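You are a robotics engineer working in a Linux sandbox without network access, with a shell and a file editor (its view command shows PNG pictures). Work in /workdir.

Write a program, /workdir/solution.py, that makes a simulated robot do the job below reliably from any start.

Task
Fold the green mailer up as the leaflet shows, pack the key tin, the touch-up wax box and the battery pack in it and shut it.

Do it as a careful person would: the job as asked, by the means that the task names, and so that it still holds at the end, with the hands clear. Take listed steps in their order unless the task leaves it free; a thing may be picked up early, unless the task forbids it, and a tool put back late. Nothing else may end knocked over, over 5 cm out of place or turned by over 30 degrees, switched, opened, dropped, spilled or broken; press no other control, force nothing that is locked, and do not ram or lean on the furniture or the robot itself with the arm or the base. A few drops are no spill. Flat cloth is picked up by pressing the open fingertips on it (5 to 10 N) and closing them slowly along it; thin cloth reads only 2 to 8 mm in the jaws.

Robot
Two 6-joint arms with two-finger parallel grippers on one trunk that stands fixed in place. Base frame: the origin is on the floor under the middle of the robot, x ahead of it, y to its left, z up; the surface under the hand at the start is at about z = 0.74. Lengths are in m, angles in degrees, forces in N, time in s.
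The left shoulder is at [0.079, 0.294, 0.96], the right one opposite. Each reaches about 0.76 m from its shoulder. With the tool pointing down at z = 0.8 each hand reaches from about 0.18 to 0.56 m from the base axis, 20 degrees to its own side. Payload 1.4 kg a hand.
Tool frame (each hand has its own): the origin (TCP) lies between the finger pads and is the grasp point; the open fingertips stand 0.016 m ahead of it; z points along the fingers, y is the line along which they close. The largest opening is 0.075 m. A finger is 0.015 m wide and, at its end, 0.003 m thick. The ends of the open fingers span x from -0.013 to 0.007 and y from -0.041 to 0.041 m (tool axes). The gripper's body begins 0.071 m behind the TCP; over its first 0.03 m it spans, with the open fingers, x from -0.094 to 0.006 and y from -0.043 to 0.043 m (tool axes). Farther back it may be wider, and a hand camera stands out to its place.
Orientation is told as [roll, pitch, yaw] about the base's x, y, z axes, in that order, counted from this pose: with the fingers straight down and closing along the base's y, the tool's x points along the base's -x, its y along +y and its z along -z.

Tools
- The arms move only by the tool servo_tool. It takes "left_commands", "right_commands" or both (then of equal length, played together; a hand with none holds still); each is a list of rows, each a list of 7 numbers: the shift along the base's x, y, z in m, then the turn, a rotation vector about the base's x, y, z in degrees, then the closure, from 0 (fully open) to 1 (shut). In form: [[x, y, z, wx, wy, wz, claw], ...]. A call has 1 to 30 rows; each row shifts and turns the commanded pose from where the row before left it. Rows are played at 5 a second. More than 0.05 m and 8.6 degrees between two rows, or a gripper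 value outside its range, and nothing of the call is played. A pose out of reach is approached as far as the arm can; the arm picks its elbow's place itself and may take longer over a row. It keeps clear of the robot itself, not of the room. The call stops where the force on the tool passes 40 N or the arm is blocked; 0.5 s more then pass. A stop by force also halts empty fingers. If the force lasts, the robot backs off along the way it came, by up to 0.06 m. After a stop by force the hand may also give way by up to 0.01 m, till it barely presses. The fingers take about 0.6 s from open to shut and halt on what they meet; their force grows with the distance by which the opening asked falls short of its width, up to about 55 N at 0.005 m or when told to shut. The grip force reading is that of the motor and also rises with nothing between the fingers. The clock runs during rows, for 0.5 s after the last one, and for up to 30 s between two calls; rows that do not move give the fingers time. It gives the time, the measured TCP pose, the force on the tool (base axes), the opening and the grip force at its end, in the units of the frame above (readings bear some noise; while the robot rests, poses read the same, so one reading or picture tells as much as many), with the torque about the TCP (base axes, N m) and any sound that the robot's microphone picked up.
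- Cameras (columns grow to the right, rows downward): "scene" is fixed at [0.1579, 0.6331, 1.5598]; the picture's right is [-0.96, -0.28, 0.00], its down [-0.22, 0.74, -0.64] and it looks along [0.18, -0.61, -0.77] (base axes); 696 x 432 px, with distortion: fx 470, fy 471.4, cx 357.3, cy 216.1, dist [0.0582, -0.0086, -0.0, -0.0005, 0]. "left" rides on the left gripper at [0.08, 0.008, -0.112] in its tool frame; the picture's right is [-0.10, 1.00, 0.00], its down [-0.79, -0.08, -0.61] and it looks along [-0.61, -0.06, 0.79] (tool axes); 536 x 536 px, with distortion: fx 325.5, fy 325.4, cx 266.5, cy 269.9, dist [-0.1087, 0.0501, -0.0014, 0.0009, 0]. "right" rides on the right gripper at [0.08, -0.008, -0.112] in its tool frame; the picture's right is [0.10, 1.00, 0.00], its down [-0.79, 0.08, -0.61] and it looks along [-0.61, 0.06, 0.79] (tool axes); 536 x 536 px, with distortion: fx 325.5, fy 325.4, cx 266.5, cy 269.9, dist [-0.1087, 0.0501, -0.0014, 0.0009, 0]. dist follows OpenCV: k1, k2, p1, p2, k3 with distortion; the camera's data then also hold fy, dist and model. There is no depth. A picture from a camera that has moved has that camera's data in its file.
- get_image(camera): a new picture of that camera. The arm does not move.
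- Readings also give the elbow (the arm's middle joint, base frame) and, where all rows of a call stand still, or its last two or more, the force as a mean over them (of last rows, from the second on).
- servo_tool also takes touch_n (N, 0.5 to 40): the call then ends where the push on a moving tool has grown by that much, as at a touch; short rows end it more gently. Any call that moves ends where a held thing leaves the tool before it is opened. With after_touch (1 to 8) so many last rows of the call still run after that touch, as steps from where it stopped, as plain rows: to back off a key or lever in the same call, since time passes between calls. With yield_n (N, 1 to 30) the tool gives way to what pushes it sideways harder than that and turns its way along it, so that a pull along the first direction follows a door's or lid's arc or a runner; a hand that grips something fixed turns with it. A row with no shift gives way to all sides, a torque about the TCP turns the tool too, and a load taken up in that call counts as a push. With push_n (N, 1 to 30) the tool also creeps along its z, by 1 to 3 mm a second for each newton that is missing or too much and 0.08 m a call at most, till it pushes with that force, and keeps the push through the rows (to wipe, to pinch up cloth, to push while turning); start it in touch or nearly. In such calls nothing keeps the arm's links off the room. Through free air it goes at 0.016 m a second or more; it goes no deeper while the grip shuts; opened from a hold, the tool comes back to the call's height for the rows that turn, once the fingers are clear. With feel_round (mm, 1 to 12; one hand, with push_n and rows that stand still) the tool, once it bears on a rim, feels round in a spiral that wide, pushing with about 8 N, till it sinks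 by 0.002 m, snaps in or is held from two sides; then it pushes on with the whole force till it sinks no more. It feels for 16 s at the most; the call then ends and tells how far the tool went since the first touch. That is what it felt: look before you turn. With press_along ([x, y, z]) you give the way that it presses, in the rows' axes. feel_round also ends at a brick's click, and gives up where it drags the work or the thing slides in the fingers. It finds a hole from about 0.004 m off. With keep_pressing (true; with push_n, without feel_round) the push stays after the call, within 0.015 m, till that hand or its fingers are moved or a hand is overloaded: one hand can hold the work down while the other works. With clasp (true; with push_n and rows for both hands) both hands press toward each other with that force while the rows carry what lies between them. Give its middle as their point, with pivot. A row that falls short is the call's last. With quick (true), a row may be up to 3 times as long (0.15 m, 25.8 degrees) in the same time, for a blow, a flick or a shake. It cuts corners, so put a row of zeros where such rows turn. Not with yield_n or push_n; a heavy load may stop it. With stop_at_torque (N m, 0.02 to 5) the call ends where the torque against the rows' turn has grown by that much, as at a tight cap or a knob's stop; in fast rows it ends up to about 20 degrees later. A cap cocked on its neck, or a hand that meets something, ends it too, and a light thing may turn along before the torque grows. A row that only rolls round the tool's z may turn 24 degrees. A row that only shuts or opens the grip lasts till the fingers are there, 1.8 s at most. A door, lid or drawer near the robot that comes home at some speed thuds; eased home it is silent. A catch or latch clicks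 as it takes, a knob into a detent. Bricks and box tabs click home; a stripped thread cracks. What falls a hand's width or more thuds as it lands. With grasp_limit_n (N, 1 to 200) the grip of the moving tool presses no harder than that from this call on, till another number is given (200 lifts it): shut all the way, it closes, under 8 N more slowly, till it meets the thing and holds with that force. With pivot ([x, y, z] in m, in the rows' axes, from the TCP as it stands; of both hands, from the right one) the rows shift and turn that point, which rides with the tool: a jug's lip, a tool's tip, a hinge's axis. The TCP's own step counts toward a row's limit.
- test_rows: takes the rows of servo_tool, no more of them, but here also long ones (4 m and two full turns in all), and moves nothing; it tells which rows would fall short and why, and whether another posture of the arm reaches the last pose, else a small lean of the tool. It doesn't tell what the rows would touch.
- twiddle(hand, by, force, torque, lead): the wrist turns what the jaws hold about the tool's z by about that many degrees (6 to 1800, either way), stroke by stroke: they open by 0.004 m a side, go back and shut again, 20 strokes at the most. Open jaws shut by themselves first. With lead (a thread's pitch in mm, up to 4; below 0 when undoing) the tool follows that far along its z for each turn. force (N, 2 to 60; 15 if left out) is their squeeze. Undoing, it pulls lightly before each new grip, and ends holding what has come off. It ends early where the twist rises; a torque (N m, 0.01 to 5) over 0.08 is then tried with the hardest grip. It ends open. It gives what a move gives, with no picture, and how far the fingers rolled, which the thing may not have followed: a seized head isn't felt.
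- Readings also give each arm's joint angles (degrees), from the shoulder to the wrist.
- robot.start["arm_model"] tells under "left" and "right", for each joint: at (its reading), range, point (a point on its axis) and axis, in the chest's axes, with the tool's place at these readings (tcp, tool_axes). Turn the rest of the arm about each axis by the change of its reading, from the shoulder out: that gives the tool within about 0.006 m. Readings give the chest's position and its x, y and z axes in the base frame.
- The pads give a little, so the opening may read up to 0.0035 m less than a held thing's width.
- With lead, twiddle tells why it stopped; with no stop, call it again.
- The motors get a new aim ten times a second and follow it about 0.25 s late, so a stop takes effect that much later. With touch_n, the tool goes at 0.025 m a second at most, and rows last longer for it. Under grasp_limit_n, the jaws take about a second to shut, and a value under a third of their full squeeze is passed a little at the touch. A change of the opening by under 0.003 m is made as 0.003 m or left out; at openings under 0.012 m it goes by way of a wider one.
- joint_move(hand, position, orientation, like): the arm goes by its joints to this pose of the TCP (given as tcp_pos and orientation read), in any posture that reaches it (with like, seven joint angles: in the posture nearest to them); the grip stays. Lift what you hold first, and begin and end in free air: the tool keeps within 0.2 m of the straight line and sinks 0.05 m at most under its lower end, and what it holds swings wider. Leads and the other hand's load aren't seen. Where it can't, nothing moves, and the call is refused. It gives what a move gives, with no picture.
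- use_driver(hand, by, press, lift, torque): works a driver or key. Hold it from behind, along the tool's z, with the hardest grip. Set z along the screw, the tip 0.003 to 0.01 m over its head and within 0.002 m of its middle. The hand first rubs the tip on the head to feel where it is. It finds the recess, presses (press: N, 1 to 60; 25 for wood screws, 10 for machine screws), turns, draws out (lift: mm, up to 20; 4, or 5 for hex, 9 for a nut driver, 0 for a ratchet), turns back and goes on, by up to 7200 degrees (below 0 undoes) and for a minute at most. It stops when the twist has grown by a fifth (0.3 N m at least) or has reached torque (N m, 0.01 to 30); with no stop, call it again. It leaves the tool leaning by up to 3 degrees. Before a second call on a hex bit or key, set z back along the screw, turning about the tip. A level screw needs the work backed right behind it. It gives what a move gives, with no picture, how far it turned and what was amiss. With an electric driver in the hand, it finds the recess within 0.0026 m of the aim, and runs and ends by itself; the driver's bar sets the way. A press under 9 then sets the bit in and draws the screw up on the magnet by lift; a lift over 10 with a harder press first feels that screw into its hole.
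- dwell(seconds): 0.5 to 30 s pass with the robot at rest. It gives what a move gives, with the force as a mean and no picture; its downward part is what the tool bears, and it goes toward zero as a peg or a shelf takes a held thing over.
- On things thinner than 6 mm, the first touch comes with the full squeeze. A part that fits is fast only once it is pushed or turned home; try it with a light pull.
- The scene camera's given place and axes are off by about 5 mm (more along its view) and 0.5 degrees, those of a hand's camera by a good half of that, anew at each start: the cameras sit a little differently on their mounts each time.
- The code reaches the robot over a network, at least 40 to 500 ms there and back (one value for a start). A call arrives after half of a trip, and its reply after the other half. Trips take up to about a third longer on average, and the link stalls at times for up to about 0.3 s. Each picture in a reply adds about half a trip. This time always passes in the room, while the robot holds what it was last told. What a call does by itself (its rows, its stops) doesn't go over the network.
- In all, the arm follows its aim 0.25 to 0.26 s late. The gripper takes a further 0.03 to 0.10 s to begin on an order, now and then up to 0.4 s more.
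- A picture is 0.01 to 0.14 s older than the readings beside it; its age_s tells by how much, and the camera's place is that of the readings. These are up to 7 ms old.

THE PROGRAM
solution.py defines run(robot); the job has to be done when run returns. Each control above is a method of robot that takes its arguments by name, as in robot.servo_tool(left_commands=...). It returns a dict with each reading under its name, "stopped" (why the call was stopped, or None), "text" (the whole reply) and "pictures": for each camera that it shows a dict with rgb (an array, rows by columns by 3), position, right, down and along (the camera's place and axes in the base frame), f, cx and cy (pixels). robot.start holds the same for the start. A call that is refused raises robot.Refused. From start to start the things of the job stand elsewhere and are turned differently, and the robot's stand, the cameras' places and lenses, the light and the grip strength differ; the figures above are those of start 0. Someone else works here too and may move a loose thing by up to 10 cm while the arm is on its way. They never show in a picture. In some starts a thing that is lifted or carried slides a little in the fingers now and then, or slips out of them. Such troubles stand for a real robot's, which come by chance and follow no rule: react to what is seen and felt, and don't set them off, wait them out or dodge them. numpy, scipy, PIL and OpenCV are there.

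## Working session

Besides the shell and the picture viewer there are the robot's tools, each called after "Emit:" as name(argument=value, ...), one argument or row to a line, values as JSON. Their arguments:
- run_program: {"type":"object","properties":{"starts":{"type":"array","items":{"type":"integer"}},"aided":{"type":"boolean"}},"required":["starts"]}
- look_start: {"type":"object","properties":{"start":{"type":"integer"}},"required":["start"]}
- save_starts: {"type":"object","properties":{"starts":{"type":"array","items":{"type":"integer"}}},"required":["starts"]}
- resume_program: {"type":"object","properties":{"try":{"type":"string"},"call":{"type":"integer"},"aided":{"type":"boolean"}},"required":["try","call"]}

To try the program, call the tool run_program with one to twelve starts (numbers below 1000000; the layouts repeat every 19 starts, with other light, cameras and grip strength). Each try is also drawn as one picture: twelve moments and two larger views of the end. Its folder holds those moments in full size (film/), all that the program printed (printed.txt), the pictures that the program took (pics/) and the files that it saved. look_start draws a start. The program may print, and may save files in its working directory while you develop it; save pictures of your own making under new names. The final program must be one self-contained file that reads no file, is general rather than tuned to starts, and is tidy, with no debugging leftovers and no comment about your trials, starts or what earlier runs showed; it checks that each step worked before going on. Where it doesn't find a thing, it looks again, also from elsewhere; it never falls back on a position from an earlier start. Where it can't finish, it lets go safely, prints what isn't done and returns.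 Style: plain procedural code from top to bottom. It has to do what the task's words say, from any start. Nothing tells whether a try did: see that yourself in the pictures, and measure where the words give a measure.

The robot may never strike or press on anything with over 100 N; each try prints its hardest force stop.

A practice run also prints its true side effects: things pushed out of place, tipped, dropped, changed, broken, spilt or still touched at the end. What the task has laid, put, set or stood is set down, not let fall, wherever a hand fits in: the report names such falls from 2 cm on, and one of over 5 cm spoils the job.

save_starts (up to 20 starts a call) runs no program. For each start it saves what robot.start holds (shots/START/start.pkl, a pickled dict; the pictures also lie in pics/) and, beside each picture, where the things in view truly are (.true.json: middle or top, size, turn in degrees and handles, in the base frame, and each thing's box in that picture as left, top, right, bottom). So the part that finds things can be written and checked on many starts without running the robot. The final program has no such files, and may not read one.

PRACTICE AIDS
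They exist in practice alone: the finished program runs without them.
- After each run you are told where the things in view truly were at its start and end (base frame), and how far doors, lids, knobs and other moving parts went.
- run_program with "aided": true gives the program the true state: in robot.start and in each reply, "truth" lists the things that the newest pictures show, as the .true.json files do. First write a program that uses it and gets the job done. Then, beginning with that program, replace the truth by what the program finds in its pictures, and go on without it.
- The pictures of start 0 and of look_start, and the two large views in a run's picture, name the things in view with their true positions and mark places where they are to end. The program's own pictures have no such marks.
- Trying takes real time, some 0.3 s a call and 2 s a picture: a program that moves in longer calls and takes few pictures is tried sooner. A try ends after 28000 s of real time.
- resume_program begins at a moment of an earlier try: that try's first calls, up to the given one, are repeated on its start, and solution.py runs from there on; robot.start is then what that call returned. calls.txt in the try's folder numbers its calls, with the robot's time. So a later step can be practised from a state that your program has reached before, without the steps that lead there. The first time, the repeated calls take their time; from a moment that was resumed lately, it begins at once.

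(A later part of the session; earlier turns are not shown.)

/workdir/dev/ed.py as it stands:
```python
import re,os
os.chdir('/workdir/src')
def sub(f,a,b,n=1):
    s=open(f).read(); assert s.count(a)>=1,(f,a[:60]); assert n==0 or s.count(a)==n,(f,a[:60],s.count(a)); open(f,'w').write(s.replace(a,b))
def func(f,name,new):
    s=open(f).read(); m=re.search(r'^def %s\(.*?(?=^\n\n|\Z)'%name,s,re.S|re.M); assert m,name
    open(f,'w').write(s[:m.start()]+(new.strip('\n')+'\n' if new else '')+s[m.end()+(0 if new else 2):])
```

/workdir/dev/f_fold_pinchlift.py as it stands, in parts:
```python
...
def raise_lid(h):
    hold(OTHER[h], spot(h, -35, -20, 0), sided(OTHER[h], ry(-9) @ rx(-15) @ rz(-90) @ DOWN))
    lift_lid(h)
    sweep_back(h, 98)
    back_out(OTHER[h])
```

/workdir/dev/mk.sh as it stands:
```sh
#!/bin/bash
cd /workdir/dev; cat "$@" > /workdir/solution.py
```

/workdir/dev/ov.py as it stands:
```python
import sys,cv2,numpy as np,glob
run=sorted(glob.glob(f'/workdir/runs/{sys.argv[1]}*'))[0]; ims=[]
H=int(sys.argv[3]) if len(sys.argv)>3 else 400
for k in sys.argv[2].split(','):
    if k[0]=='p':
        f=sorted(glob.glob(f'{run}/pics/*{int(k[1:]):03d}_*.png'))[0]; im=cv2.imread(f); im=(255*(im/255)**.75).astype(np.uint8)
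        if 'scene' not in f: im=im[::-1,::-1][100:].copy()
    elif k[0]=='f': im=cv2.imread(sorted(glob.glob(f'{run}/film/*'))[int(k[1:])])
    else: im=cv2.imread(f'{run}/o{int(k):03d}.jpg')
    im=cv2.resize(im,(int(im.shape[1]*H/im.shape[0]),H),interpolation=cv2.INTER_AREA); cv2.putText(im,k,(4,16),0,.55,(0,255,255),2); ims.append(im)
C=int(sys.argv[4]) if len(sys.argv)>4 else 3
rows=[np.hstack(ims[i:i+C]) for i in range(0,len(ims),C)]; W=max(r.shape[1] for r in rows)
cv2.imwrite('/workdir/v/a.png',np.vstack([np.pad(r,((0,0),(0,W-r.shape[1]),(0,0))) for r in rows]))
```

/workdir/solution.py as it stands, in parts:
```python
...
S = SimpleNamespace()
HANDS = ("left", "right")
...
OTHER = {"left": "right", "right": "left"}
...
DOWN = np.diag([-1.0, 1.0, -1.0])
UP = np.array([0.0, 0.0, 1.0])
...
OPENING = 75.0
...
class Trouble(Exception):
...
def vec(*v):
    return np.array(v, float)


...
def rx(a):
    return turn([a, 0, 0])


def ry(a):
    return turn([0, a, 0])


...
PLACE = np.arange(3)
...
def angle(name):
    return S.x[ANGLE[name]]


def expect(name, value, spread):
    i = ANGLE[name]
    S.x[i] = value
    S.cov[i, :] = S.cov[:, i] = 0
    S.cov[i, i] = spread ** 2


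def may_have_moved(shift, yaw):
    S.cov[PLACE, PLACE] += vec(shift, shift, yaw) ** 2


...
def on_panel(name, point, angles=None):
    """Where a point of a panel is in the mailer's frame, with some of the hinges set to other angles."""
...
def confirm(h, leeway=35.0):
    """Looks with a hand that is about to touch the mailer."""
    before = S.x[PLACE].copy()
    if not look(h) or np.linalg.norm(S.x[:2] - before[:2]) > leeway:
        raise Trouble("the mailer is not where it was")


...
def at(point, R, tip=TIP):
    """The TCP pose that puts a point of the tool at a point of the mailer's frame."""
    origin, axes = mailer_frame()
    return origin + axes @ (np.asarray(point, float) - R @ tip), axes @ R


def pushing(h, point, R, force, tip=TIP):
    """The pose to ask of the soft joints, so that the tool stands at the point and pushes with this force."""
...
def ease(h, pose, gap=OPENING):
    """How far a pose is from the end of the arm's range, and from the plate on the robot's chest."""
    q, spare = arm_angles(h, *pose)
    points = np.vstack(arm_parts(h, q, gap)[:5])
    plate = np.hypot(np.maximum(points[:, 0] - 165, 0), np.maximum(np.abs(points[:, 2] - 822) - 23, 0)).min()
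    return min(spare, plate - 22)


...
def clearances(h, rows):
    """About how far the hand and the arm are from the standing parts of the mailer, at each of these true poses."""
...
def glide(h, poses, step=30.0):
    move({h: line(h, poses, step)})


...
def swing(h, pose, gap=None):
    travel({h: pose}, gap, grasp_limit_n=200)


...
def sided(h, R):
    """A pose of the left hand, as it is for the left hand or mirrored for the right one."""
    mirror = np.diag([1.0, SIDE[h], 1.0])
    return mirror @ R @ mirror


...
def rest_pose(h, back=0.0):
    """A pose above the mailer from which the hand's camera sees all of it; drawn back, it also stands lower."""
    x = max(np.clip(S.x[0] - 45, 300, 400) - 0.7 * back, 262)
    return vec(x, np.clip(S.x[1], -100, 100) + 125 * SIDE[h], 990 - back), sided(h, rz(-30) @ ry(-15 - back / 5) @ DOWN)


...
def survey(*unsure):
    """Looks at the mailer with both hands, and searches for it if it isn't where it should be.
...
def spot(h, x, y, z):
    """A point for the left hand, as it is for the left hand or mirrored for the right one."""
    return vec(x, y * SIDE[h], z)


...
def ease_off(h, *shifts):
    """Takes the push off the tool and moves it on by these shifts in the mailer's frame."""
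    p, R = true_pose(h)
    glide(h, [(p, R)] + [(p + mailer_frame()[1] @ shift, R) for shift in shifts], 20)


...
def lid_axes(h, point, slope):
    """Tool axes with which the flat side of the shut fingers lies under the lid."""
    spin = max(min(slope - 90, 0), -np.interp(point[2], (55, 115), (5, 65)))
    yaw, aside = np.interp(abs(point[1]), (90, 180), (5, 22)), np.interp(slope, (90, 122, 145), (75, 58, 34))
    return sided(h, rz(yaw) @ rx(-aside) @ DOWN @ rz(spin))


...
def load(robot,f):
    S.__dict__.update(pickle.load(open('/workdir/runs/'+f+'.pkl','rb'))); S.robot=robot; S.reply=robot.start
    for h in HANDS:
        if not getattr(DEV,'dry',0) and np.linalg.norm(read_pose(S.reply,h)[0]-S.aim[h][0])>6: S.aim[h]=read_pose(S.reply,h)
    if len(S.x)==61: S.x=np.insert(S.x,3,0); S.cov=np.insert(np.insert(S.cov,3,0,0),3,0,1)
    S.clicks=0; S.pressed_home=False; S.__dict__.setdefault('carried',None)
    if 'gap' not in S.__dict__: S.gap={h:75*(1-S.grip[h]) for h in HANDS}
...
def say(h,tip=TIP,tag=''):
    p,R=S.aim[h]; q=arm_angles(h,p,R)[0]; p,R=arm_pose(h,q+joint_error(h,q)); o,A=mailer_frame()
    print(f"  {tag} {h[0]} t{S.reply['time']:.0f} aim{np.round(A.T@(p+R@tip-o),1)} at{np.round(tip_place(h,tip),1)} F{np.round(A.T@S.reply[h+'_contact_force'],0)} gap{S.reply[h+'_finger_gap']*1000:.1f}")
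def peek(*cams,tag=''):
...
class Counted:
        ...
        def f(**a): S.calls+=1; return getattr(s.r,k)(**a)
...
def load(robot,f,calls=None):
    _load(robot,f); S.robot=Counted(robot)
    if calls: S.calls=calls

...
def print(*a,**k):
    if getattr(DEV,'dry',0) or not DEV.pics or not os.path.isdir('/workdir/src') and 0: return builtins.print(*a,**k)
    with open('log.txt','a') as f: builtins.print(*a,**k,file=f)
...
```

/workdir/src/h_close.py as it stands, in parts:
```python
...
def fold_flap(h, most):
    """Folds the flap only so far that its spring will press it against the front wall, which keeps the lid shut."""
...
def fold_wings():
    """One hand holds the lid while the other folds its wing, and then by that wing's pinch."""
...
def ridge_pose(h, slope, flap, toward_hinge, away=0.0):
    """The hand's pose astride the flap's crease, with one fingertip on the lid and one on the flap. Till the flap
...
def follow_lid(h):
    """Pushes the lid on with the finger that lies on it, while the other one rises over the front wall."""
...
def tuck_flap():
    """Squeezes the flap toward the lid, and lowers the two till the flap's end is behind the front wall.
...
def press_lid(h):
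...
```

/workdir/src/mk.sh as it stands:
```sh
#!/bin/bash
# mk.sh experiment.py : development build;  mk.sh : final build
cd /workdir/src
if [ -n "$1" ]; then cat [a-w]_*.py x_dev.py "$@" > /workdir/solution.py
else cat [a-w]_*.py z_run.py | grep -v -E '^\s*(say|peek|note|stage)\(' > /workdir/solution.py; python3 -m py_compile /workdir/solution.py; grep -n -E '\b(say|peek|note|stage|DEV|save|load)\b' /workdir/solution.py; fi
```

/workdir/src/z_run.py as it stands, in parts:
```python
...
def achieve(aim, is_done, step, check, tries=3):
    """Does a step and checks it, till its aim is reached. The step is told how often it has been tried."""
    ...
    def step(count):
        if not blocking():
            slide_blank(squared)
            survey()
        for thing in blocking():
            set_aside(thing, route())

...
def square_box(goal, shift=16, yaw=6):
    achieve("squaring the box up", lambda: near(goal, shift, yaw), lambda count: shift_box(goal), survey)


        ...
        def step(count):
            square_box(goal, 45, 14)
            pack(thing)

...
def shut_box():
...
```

```bash
cd /workdir; grep -E '^[a-zA-Z]' runs/088_start3*/log.txt | grep -v "is folded" | cut -c10-140; awk '/DONE folding the wings/{f=1} f' runs/088_start318/log.txt | cut -c1-150 | sed 's/  */ /g; s/\[ /[/g; s/ gap/ g/' | head -120
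```

```text
start311/log.txt:packing the battery pack: the battery pack is not held
start313/log.txt:packing the key tin: the key tin is not held
start315/log.txt:packing the key tin: the key tin is not held
start315/log.txt:packing the battery pack: the battery pack is not where it was
start318/log.txt:Not done: tucking the flap in, and what comes after it.
start321/log.txt:making room for the blank: the battery pack is not where it was
== DONE folding the wings t 698.4 call 463
 #70 l t706 48/56 d[0 1 0] box[405 22 -1] T[410 33 0] Ltop=95/89
 l t713 aim[-59.5 42. 43.4] at[-57.8 41.5 40.9] F[4. -1. -0.] g2.7
 #71 lr t718 277/326 d[-2 -2 0] box[383 10 1] T[387 20 2] Ltop=96/89 Rfe=84/90 Rtop=96/80 Rinn=90/99
== DONE squaring the box up t 717.7 call 473
 #72 l t722 86/119 d[1 0 -2] box[382 10 1] T[387 20 2] Ltop=96/89 Rfe=84/90 Rtop=96/80 Rinn=90/99
 l t726 aim[38.9 -13.6 173.3] at[38.8 -13. 171. ] F[6. -1. 1.] g74.8
 TRUE Lwin=103 lid=6 Rwin=99 flap=66 x=387 y=20
 l t728 aim[30.8 -9.1 163.5] at[28.8 -10.3 163.3] F[6. -1. 1.] g71.8
 TRUE lid=8 flap=80
 l t729 aim[25.2 -3.9 151.9] at[24. -6.1 153.5] F[4. -2. 2.] g68.9
 TRUE flap=95
 l t731 aim[25.1 -0.2 141.5] at[22.1 -4.8 145. ] F[7. -2. 2.] g66.1
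 TRUE lid=10 flap=105
 l t732 aim[28.5 3.3 129.5] at[23.1 -4.2 140.4] F[-6. 1. 8.] g56.9
 TRUE lid=8 flap=115 x=382
 l t736 aim[29.2 6.3 122.3] at[17.5 -5.8 141.3] F[-7. -1. 11.] g50.6
 TRUE lid=12 x=378 y=18 yaw=1
 #73 r t736 145/201 d[10 -2 0] box[375 11 0] T[378 18 1] lid=13 flap=117 Ltop=95/89 Rfe=84/90 Rtop=96/80
 l t739 aim[8.5 3.9 119.7] at[6. -7.1 131.2] F[2. -1. 10.] g50.6
 TRUE lid=27
 l t740 aim[-7.5 2.7 111.5] at[-5.9 -7.6 120.3] F[1. -0. 8.] g50.2
 TRUE lid=38
 l t743 aim[-18.8 2.5 100.3] at[-14.9 -5.3 105.8] F[-0. -3. 1.] g49.8
 TRUE lid=56 flap=104 x=387 y=22
 l t744 aim[-27. 2.8 88.2] at[-20.9 -5.6 97.6] F[0. 0. 10.] g50.0
 TRUE lid=60
 l t746 aim[-31.1 3.6 75.4] at[-20. -9.2 93.5] F[-2. 5. 14.] g50.4
 TRUE front=91 flap=107 x=389 y=20
 l t748 aim[-48.3 6.6 72.1] at[-22.2 -9. 92.6] F[0. 1. 9.] g57.1
 TRUE front=89 Rtop=80 flap=101
 l t749 aim[-55.2 9.2 68.4] at[-41.8 2.6 74.4] F[-2. 1. 5.] g64.0
 TRUE lid=84 flap=60 x=384 y=25
 l t750 aim[-60.1 11.3 63.8] at[-46.1 1.7 74.3] F[-5. 6. 19.] g74.8
 TRUE front=91 lid=86 flap=49
 #74 lrlr t756 740/1000 d[-1 -3 0] box[378 15 1] T[382 25 2] lid=48 flap=55 Lfe=84/90 Ltop=96/88 Rtop=96/79 Rinn=90/100
 #75 l t767 51/67 d[-1 0 0] box[378 15 1] T[381 25 2] Rtop=96/79 Rinn=90/100
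 l t771 aim[-34.3 -3. 127.4] at[-36.1 -0.6 125.9] F[-1. 1. 2.] g67.0
 TRUE lid=51 flap=63 x=380
 l t772 aim[-28. -2.4 122.7] at[-30.3 -0. 120.5] F[1. 0. 2.] g67.0
 TRUE lid=56 flap=66
 l t773 aim[-20. -1.6 118.2] at[-24.8 0.1 116.8] F[0. -1. 2.] g67.0
 TRUE lid=63
 l t775 aim[-11.2 -0.7 114.4] at[-24. 1.2 110.3] F[-4. 0. 4.] g64.3
 TRUE lid=66 flap=72
 l t776 aim[2.2 0.5 112.4] at[-22.4 2.9 103.7] F[-11. 3. 2.] g58.2
 TRUE flap=88 yaw=-1
 l t778 aim[10.3 1.6 112.4] at[-20.7 5.5 102.2] F[-11. 2. 3.] g50.0
 TRUE flap=94 x=384 y=27 yaw=-3
 l t779 aim[0.5 -0.5 111.5] at[-19.5 5. 102.8] F[-4. 1. 3.] g49.8
 TRUE lid=68 flap=92 x=387
 l t780 aim[-5.9 -1.8 111.1] at[-20.3 3.9 103.6] F[-1. 0. 3.] g49.6
 TRUE flap=87
 l t781 aim[-13.7 -2.1 104.8] at[-24.2 3.1 98.2] F[2. -1. 0.] g49.6
 TRUE lid=72 flap=81
 l t783 aim[-23.4 -1.5 91.7] at[-28.7 1.6 87.3] F[2. -1. 0.] g49.3
 TRUE lid=79 flap=76
 l t784 aim[-28.9 0.1 77.8] at[-33.7 1.7 76.1] F[-0. 1. 3.] g49.3
 TRUE lid=82 x=389
 l t786 aim[-50.6 6.8 70.1] at[-43.4 6. 73. ] F[-3. 1. 2.] g56.5
 TRUE lid=84 flap=68
 l t788 aim[-57. 9.3 66.3] at[-47.1 4.2 72.9] F[-5. 5. 12.] g63.4
 TRUE lid=86 flap=52
 l t789 aim[-61.3 11.3 61.7] at[-51.6 3.3 72.5] F[-6. 9. 24.] g74.5
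 TRUE flap=42
 #76 lrlr t797 793/972 d[-18 -3 0] box[382 12 -5] T[387 23 -4] lid=51 flap=55 Lfe=85/90 Ltop=95/88 Rtop=96/79 Rinn=90/100
 #77 r t808 53/64 d[0 0 1] box[382 12 -5] T[384 23 -3] Lfe=85/90 Ltop=95/88
 r t811 aim[-35.3 2.9 126.3] at[-38.2 1.9 127.5] F[-2. -2. 3.] g64.5
 TRUE lid=52 flap=60 x=384 y=23
 r t812 aim[-29.2 2.3 121.5] at[-32.4 0.5 121.7] F[2. 2. -1.] g67.6
 TRUE lid=58 flap=63
 r t813 aim[-21.2 1.4 116.9] at[-26.2 0.4 118.5] F[-1. -1. 2.] g67.6
 TRUE lid=64
 r t814 aim[-12.6 0.4 113. ] at[-21.2 -0.5 113.4] F[2. 2. 0.] g64.7
 TRUE lid=70 x=382 yaw=-1
 r t816 aim[0.6 -0.8 110.9] at[-21.3 0.6 110. ] F[-9. -3. 1.] g58.2
 TRUE 
 r t817 aim[8.6 -2. 110.8] at[-21.1 -1.9 107.4] F[-11. -3. 4.] g50.0
 TRUE lid=72 x=385 y=21 yaw=1
 r t818 aim[-0.9 0.3 110.3] at[-20.7 -0.7 108.5] F[-6. -1. 2.] g49.8
 TRUE x=387
 r t819 aim[-7. 1.7 110.1] at[-20.5 0.4 109.5] F[1. 2. 1.] g49.6
 TRUE yaw=3
 r t820 aim[-14.4 1.9 104.2] at[-23.8 0.9 103. ] F[3. 2. 1.] g49.6
 TRUE lid=76
 r t822 aim[-23.7 1.1 91. ] at[-29.3 0.8 91.9] F[2. 2. -0.] g49.6
 TRUE lid=83
 r t823 aim[-29. -0.6 77. ] at[-32.6 6.4 86.2] F[-1. -1. 7.] g49.3
 TRUE Ltop=88 lid=86 flap=57
 r t825 aim[-49.8 -8.3 68.8] at[-45. -5.1 74.6] F[-1. -0. 2.] g57.1
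 TRUE Linn=92 lid=83 flap=62 x=389
 r t826 aim[-56.5 -11.3 64.5] at[-48.3 -4.5 74.8] F[-3. -2. 6.] g64.0
 TRUE lid=86 flap=60
 r t828 aim[-61.2 -13.6 59.5] at[-52.4 -3.2 75.2] F[-5. -8. 17.] g74.5
 TRUE Rinn=100 flap=48
 #78 lrlr t836 754/961 d[13 9 0] box[384 10 1] T[389 20 3] lid=53 flap=55 Lfe=84/90 Ltop=96/87 Rtop=95/79 Rinn=91/100
 #79 l t847 60/65 d[-1 0 0] box[384 9 1] T[387 20 2] Rtop=95/79 Rinn=91/100
 l t851 aim[-34.6 -3. 126.9] at[-36.8 0.4 124.7] F[1. -0. 2.] g64.9
 TRUE lid=53 flap=60 x=386 yaw=1
 l t852 aim[-28.3 -2.4 122.3] at[-31.4 0. 119.7] F[5. -1. -0.] g67.8
 TRUE lid=58 flap=62
 l t853 aim[-20.2 -1.5 117.8] at[-25.4 -0.1 115.2] F[3. -1. 0.] g67.8
 TRUE lid=65
 l t854 aim[-11.4 -0.7 114. ] at[-23.5 1.3 110.2] F[-3. 0. 3.] g65.1
 TRUE lid=68 flap=66
 l t856 aim[2. 0.5 112.1] at[-22.5 3.3 103.8] F[-8. 4. 1.] g58.4
 TRUE lid=70 flap=76 x=388 yaw=-1
 l t857 aim[10.1 1.7 112.1] at[-21.9 5.1 102.2] F[-12. 3. 2.] g50.4
 TRUE flap=82 x=390
 l t858 aim[0.3 -0.5 111.2] at[-20.9 4.9 102.5] F[-9. 5. 2.] g50.2
 TRUE x=392
 l t859 aim[-6.1 -1.8 110.7] at[-21. 4. 103.6] F[3. -2. 0.] g50.2
 TRUE flap=80
 l t860 aim[-13.6 -2.1 104.9] at[-24. 3.1 98.9] F[-4. 0. -0.] g50.2
 TRUE lid=74 flap=76 x=394
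 l t862 aim[-23.3 -1.5 91.8] at[-29.1 1.9 88.3] F[1. -2. 1.] g50.0
 TRUE lid=80 flap=72
 l t864 aim[-28.8 0.1 77.9] at[-34.1 1.8 76. ] F[-2. 1. 6.] g50.0
 TRUE lid=83
 l t866 aim[-50.5 6.9 69.9] at[-44.1 6.3 72.8] F[-1. 1. 3.] g56.1
```

```bash
cd /workdir; ls runs/088_start318/pics | grep png | sed 's/.png//' | awk -F_ '$1>395' | tr '\n' ' ' | cut -c1-700; echo; sed -n 473,505p runs/088_start318/calls.txt | cut -c1-30 | tr '\n' '|'; cat dev/tk.py | head -30; python3 dev/tk.py 088 | cut -c1-220
```

```text
397_right 405_right 407_right 415_right 417_right 423_right 427_right 434_right 437_right 443_right 446_left 447_right 450_left 456_left 457_right 460_right 463_right 465_left 468_left 473_left 474_right 476_left 477_right 479_right 482_right 485_left 488_left 491_left 494_right 497_right 500_right 504_left 505_right 507_left 508_right 512_left 518_left 519_right 522_left 525_right 527_right 529_right 531_right 533_right 536_right 537_right 539_right 541_right 545_right 547_right 549_right 551_right 553_right 555_right 558_left 559_right 561_left 562_right 566_left 569_right 571_right 573_right 575_right 577_right 579_right 581_right 583_right 585_right 588_right 590_right 592_right 594_righ

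473 717.9 s get_image|474 720.1 s servo_tool|475 722.2 s servo_tool|476 722.3 s get_image|477 724.9 s servo_tool|478 726.3 s servo_tool|479 726.4 s get_image|480 727.6 s servo_tool|481 727.7 s get_image|482 729.1 s servo_tool|483 729.1 s get_image|484 731.1 s servo_tool|485 731.2 s get_image|486 732.5 s servo_tool|487 732.5 s get_image|488 734.0 s servo_tool|489 735.5 s servo_tool|490 735.6 s get_image|491 735.7 s get_image|492 738.7 s servo_tool|493 738.8 s get_image|494 740.2 s servo_tool|495 740.3 s get_image|496 742.2 s servo_tool|497 743.0 s servo_tool|498 743.1 s get_image|499 744.5 s servo_tool|500 744.6 s get_image|501 745.8 s servo_tool|502 745.9 s get_image|503 747.9 s servo_tool|504 747.9 s get_image|505 749.1 s servo_tool|import sys,re,glob
for d in sorted(sum((glob.glob('/workdir/runs/'+a+'*') for a in sys.argv[1:]),[])):
    try: txt=open(d+'/log.txt').read()
    except Exception: continue
    st={}; out=''; on=False; x0=None
    for l in txt.splitlines():
        m=re.search(r' T\[(\S+) (\S+) (\S+)\]',l)
        if m: st['x']=int(m[1])
        if l.startswith('  TRUE'):
            st.update({k:int(v) for k,v in re.findall(r'(\w+)=(-?\d+)',l)})
            if on and new: out+=f" {st.get('lid',0)}/{st.get('flap',0)}"+(f"({st['x']-x0:+d})" if abs(st['x']-x0)>5 else ''); new=False
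        m=re.match(r'\s+([lr]) t\d+ aim\[\s*(\S+)\s+(\S+)\s+(\S+)\s*\]',l)
        if m:
            if not on and float(m[4])>125 and 0<float(m[2])<70 and abs(float(m[3]))<30: on=True; out+=m[1]; x0=st.get('x',0)
            new=True
        if on and l.startswith(' #'):
            m=re.search(r'flap=(\S+)',l); out+=' [%s]'%(m[1] if m else '')
            if 'lrlr' in l: on=False; out+='\n             '
        if on and re.match('[a-z]',l): out+=' !'+l[20:45]
    if out: print(d[-12:].replace('_start',' '),out.rstrip())
088 309 r 6/67 7/78 10/92 10/104 10/115 14/115 [117] 27/115 37/115 46/115 55/115 63/115 77/100(-7) 86/94(-7) 91/88(-7) [89]
088 311 l 5/65 7/78 10/91 10/102 10/115 14/115 [116] 26/115 35/115 45/115 56/115 67/112 81/97 87/93 91/88 [90/88]
088 312 r 5/65 7/78 9/91 9/104 9/115 13/115 [116] 25/115 35/115 44/115 60/106 70/103 79/99 86/94 91/88 [92/88]
088 313 l 6/66 8/80 10/93 10/108 10/115 14/115 [117/115] 27/115 38/115 47/115 62/108 71/105 81/97 87/92 91/88 [89]
088 314 r 6/68 8/79 11/92 11/104 11/115 14/115 [115] 26/115 36/115 47/115 57/115 64/115 77/100(-8) 86/94(-8) 91/88(-8) [86]
088 315 l 5/59 8/71 10/85 10/98 10/114 13/114 [116] 26/114 35/114 44/114 56/114 64/114 68/103 83/96 90/90 [86/90]
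088 316 l 5/66 7/78 9/93 9/100 9/115 16/115 [117/115] 30/115 39/115 48/115 59/115 67/113 77/100 85/94 91/88 [89]
088 317 r 5/66 7/79 9/93 9/101 9/115 14/115 [116] 26/115 37/115 46/115 54/115 68/104 81/98 87/93 91/88 [85/88]
088 318 l 6/66 8/80 8/95 10/105 8/115 12/115(-9) [117] 27/115(-9) 38/115(-9) 56/104 60/104 60/107 60/101 84/60 86/49 [55]
088 321 r 5/65 7/78 9/91 9/103 9/115 15/115(-6) [116] 28/115(-6) 38/115(-6) 49/115(-6) 58/115(-6) 68/110 82/97 87/92 91/88 [92/88]
```

```bash
cd /workdir; python3 dev/ov.py 088_start318 p533,p539,p541,p545,p547,p549,p551,p553 330 4
```

```text
(no output)
```

View /workdir/v/a.png

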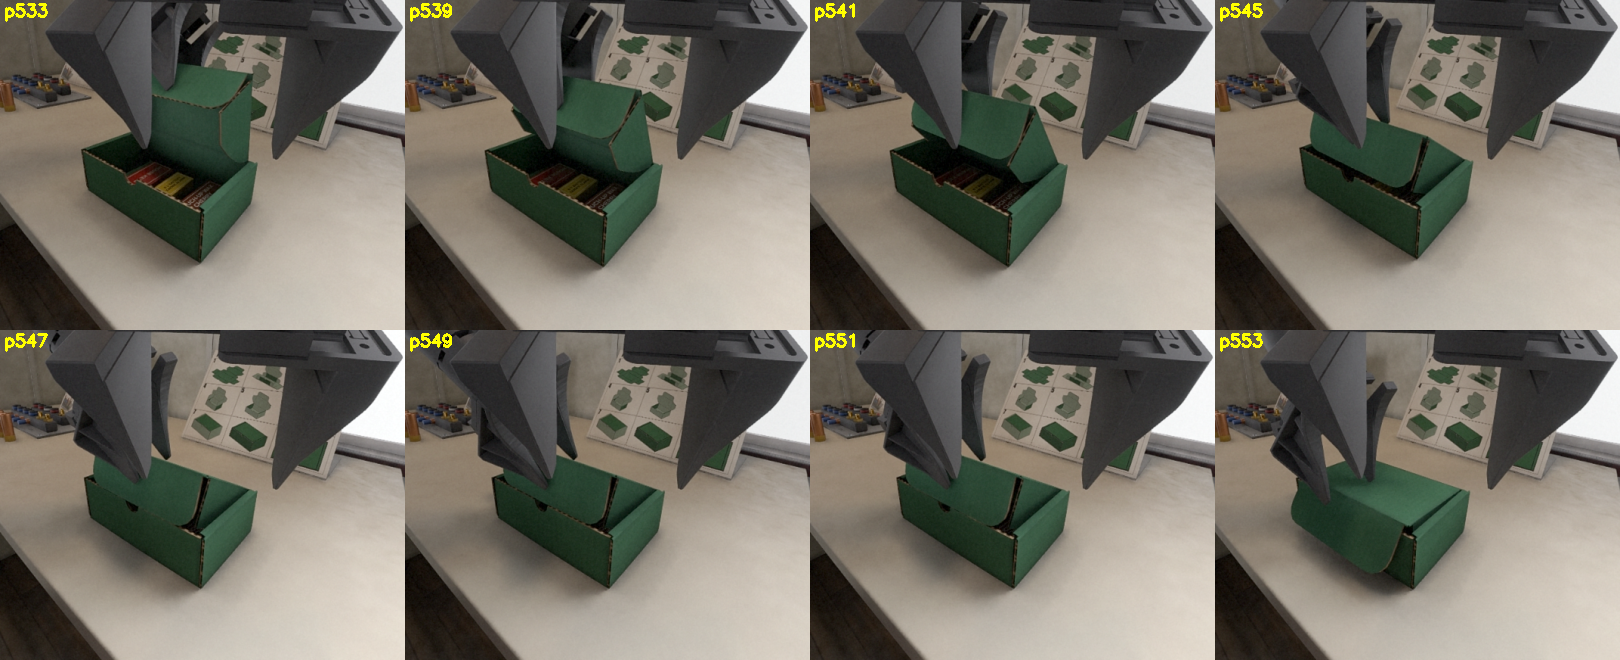

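```bash
cd /workdir/src; cp -r /workdir/src /workdir/old/src_088; grep -n "^TIP\|^DOWN\|^OPENING" *.py; python3 - <<'E'
import sys; sys.path.insert(0,'/workdir/dev')
from ed import *
func('h_close.py','behind_box','''def raise_lid(h):
    """Bends a lid that leans forward upright again, from under its flap. The other hand holds the box down
    by the front end of a side wall."""
    o, start = OTHER[h], angle("lid")

    def on_wall(force, away=0.0):
        return pushing(o, spot(o, -42, 86 + away, 70 + away), sided(o, rx(-66) @ DOWN), -UP * force)

    def under_flap(slope, y=50.0, below=6.0):
        point = on_panel("flap", spot(h, 276, y, below), {"lid": slope})
        return at(point, lid_axes(h, spot(h, 0, y, 115), 25))

    swing(o, on_wall(0, 60), 0)
    confirm(o)
    glide(o, [on_wall(0, 12), on_wall(0), on_wall(5), on_wall(10)], 12)
    say(o); peek('scene')
    swing(h, under_flap(start, 150, 18), 0)
    glide(h, [under_flap(start, 50, 18)], 15)
    say(h); peek('scene')
    glide(h, [under_flap(slope) for slope in np.linspace(start, -18, 9)], 12)
    say(h); peek('scene')
    glide(h, [under_flap(-5), under_flap(8, 50, 14), under_flap(8, 160, 14)], 15)
    ease_off(o, 10 * UP, spot(o, 0, 60, 60))
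    expect("lid", 4, 6)
    may_have_moved(5, 2)
''')
func('h_close.py','tuck_flap','''def tuck_flap():
    """Squeezes the flap toward the lid, and lowers the two till the flap's end is behind the front wall."""
    h = "left" if S.x[2] > 0 else "right"
    o, S.lid_rest = OTHER[h], max(angle("lid"), 0)

    def lower(*stages):
        for slope, flap, force in stages:
            glide(h, [ridge_pose(h, max(slope, S.lid_rest), flap, force)], 5)
            say(h); peek(o)

    swing(o, rest_pose(o, 85), OPENING)
    p, R, _ = ridge_pose(h, S.lid_rest, 60, 0, 32)
    swing(h, (p - 60 * R[:, 2], ry(-8) @ R), OPENING)
    confirm(h)
    glide(h, [ridge_pose(h, S.lid_rest, 60, 0, away) for away in (32, 10)], 15)
    lower((4, 62, 2), (8, 71, 3.2), (12, 81, 4.7), (14, 91, 6.2), (17, 102, 8.6), (21, 112, 10.3))
    expect("lid", 20, 9)
    expect("flap", 105, 14)
    may_have_moved(6, 2)
    confirm(o)
    if angle("flap") < 103 or angle("lid") > 31:
        raise Trouble("the flap is not bent far enough")
    lower((33, 112, 6.6), (43, 112, 4.2), (52, 112, 2.9), (60, 112, 1.9), (68, 112, 1.7))
    follow_lid(h)
    expect("lid", 86, 8)
    expect("flap", 92, 5)
    may_have_moved(10, 3)
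''')
func('z_run.py','shut_box','''def shut_box():
    def squared(step):
        def do(count):
            achieve("standing the lid up", lambda: angle("lid") < 16, lambda _: raise_lid("left"), lambda: survey("lid", "flap"), 2)
            square_box(vec(378, 8, 0), 15, 5)
            step(count)
        return do

    wings = "left wing", "right wing"
    achieve("folding the flap", lambda: angle("flap") > 45, squared(lambda count: fold_flap("left", 96 + 6 * count)),
            lambda: survey("flap"))
    achieve("folding the wings", lambda: min(map(angle, wings)) > 84, squared(lambda count: fold_wings()), lambda: survey(*wings))
    achieve("tucking the flap in", lambda: angle("lid") > 62, squared(lambda count: tuck_flap()), lambda: survey("lid", "flap"), 4)
    achieve("pressing the lid shut", lambda: S.pressed_home and angle("lid") > 76, lambda count: press_lid("left"),
            lambda: survey("lid"), 5)
''')
E
./mk.sh z_run.py; cat > /tmp/rl.py <<'E'
import sys,pickle; sys.path.insert(0,'/workdir')
import os; os.chdir('/tmp')
import solution as s
from solution import *
S.__dict__.update(pickle.load(open('/workdir/runs/088_start318/c473.pkl','rb')))
for h in HANDS:
  o=OTHER[h]
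  for pl in ((378,8,0),(360,-15,-7),(360,30,7),(410,-15,7),(410,35,-7),(350,8,0)):
    S.x[PLACE]=pl; expect('flap',55,1); expect('lid',52,1)
    def on_wall(force, away=0.0): return pushing(o, spot(o, -42, 86 + away, 70 + away), sided(o, rx(-66) @ DOWN), -UP * force)
    def under(slope, y=50.0, below=6.0):
        point = on_panel("flap", spot(h, 276, y, below), {"lid": slope})
        return at(point, lid_axes(h, spot(h, 0, y, 115), 25))
    def e(hh,f):
        try: p=f(); return f"{ease(hh,p,0):.0f}/{clearances(hh,[(*p,0)])[0]:.0f}"
        except Trouble: return 'X'
    out=[e(o,lambda:on_wall(0,60)),e(o,lambda:on_wall(0,12)),e(o,lambda:on_wall(0)),'|',e(h,lambda:under(52,150,18)),e(h,lambda:under(52,100,18)),e(h,lambda:under(52,50,18))]
    for a in (52,30,10,-18):
        expect('lid',a,1); out.append(e(h,lambda:under(a)))
    expect('lid',4,1); out+= [e(h,lambda:under(8,50,14)),e(h,lambda:under(8,160,14))]
    print(h,pl,*out)
E
python3 /tmp/rl.py; grep -h -o -E "lid=[-0-9]+" /workdir/runs/088_start3*/log.txt | head -0; for r in /workdir/runs/08[58]_*; do awk '/DONE packing the battery/{f=1} /DONE folding the wings/{f=0} f' $r/log.txt | grep -o -E "lid=[-0-9/]+" | tr '\n' ' '; echo -n '| '; done
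```

```text
a_kin.py:21:DOWN = np.diag([-1.0, 1.0, -1.0])
a_kin.py:23:TIP = np.array([0.0, 0.0, 16.0])
a_kin.py:24:OPENING = 75.0
| | | | | | | lid=1 | | lid=2 lid=-0 | | | | | | lid=-0 | | | | | 
```

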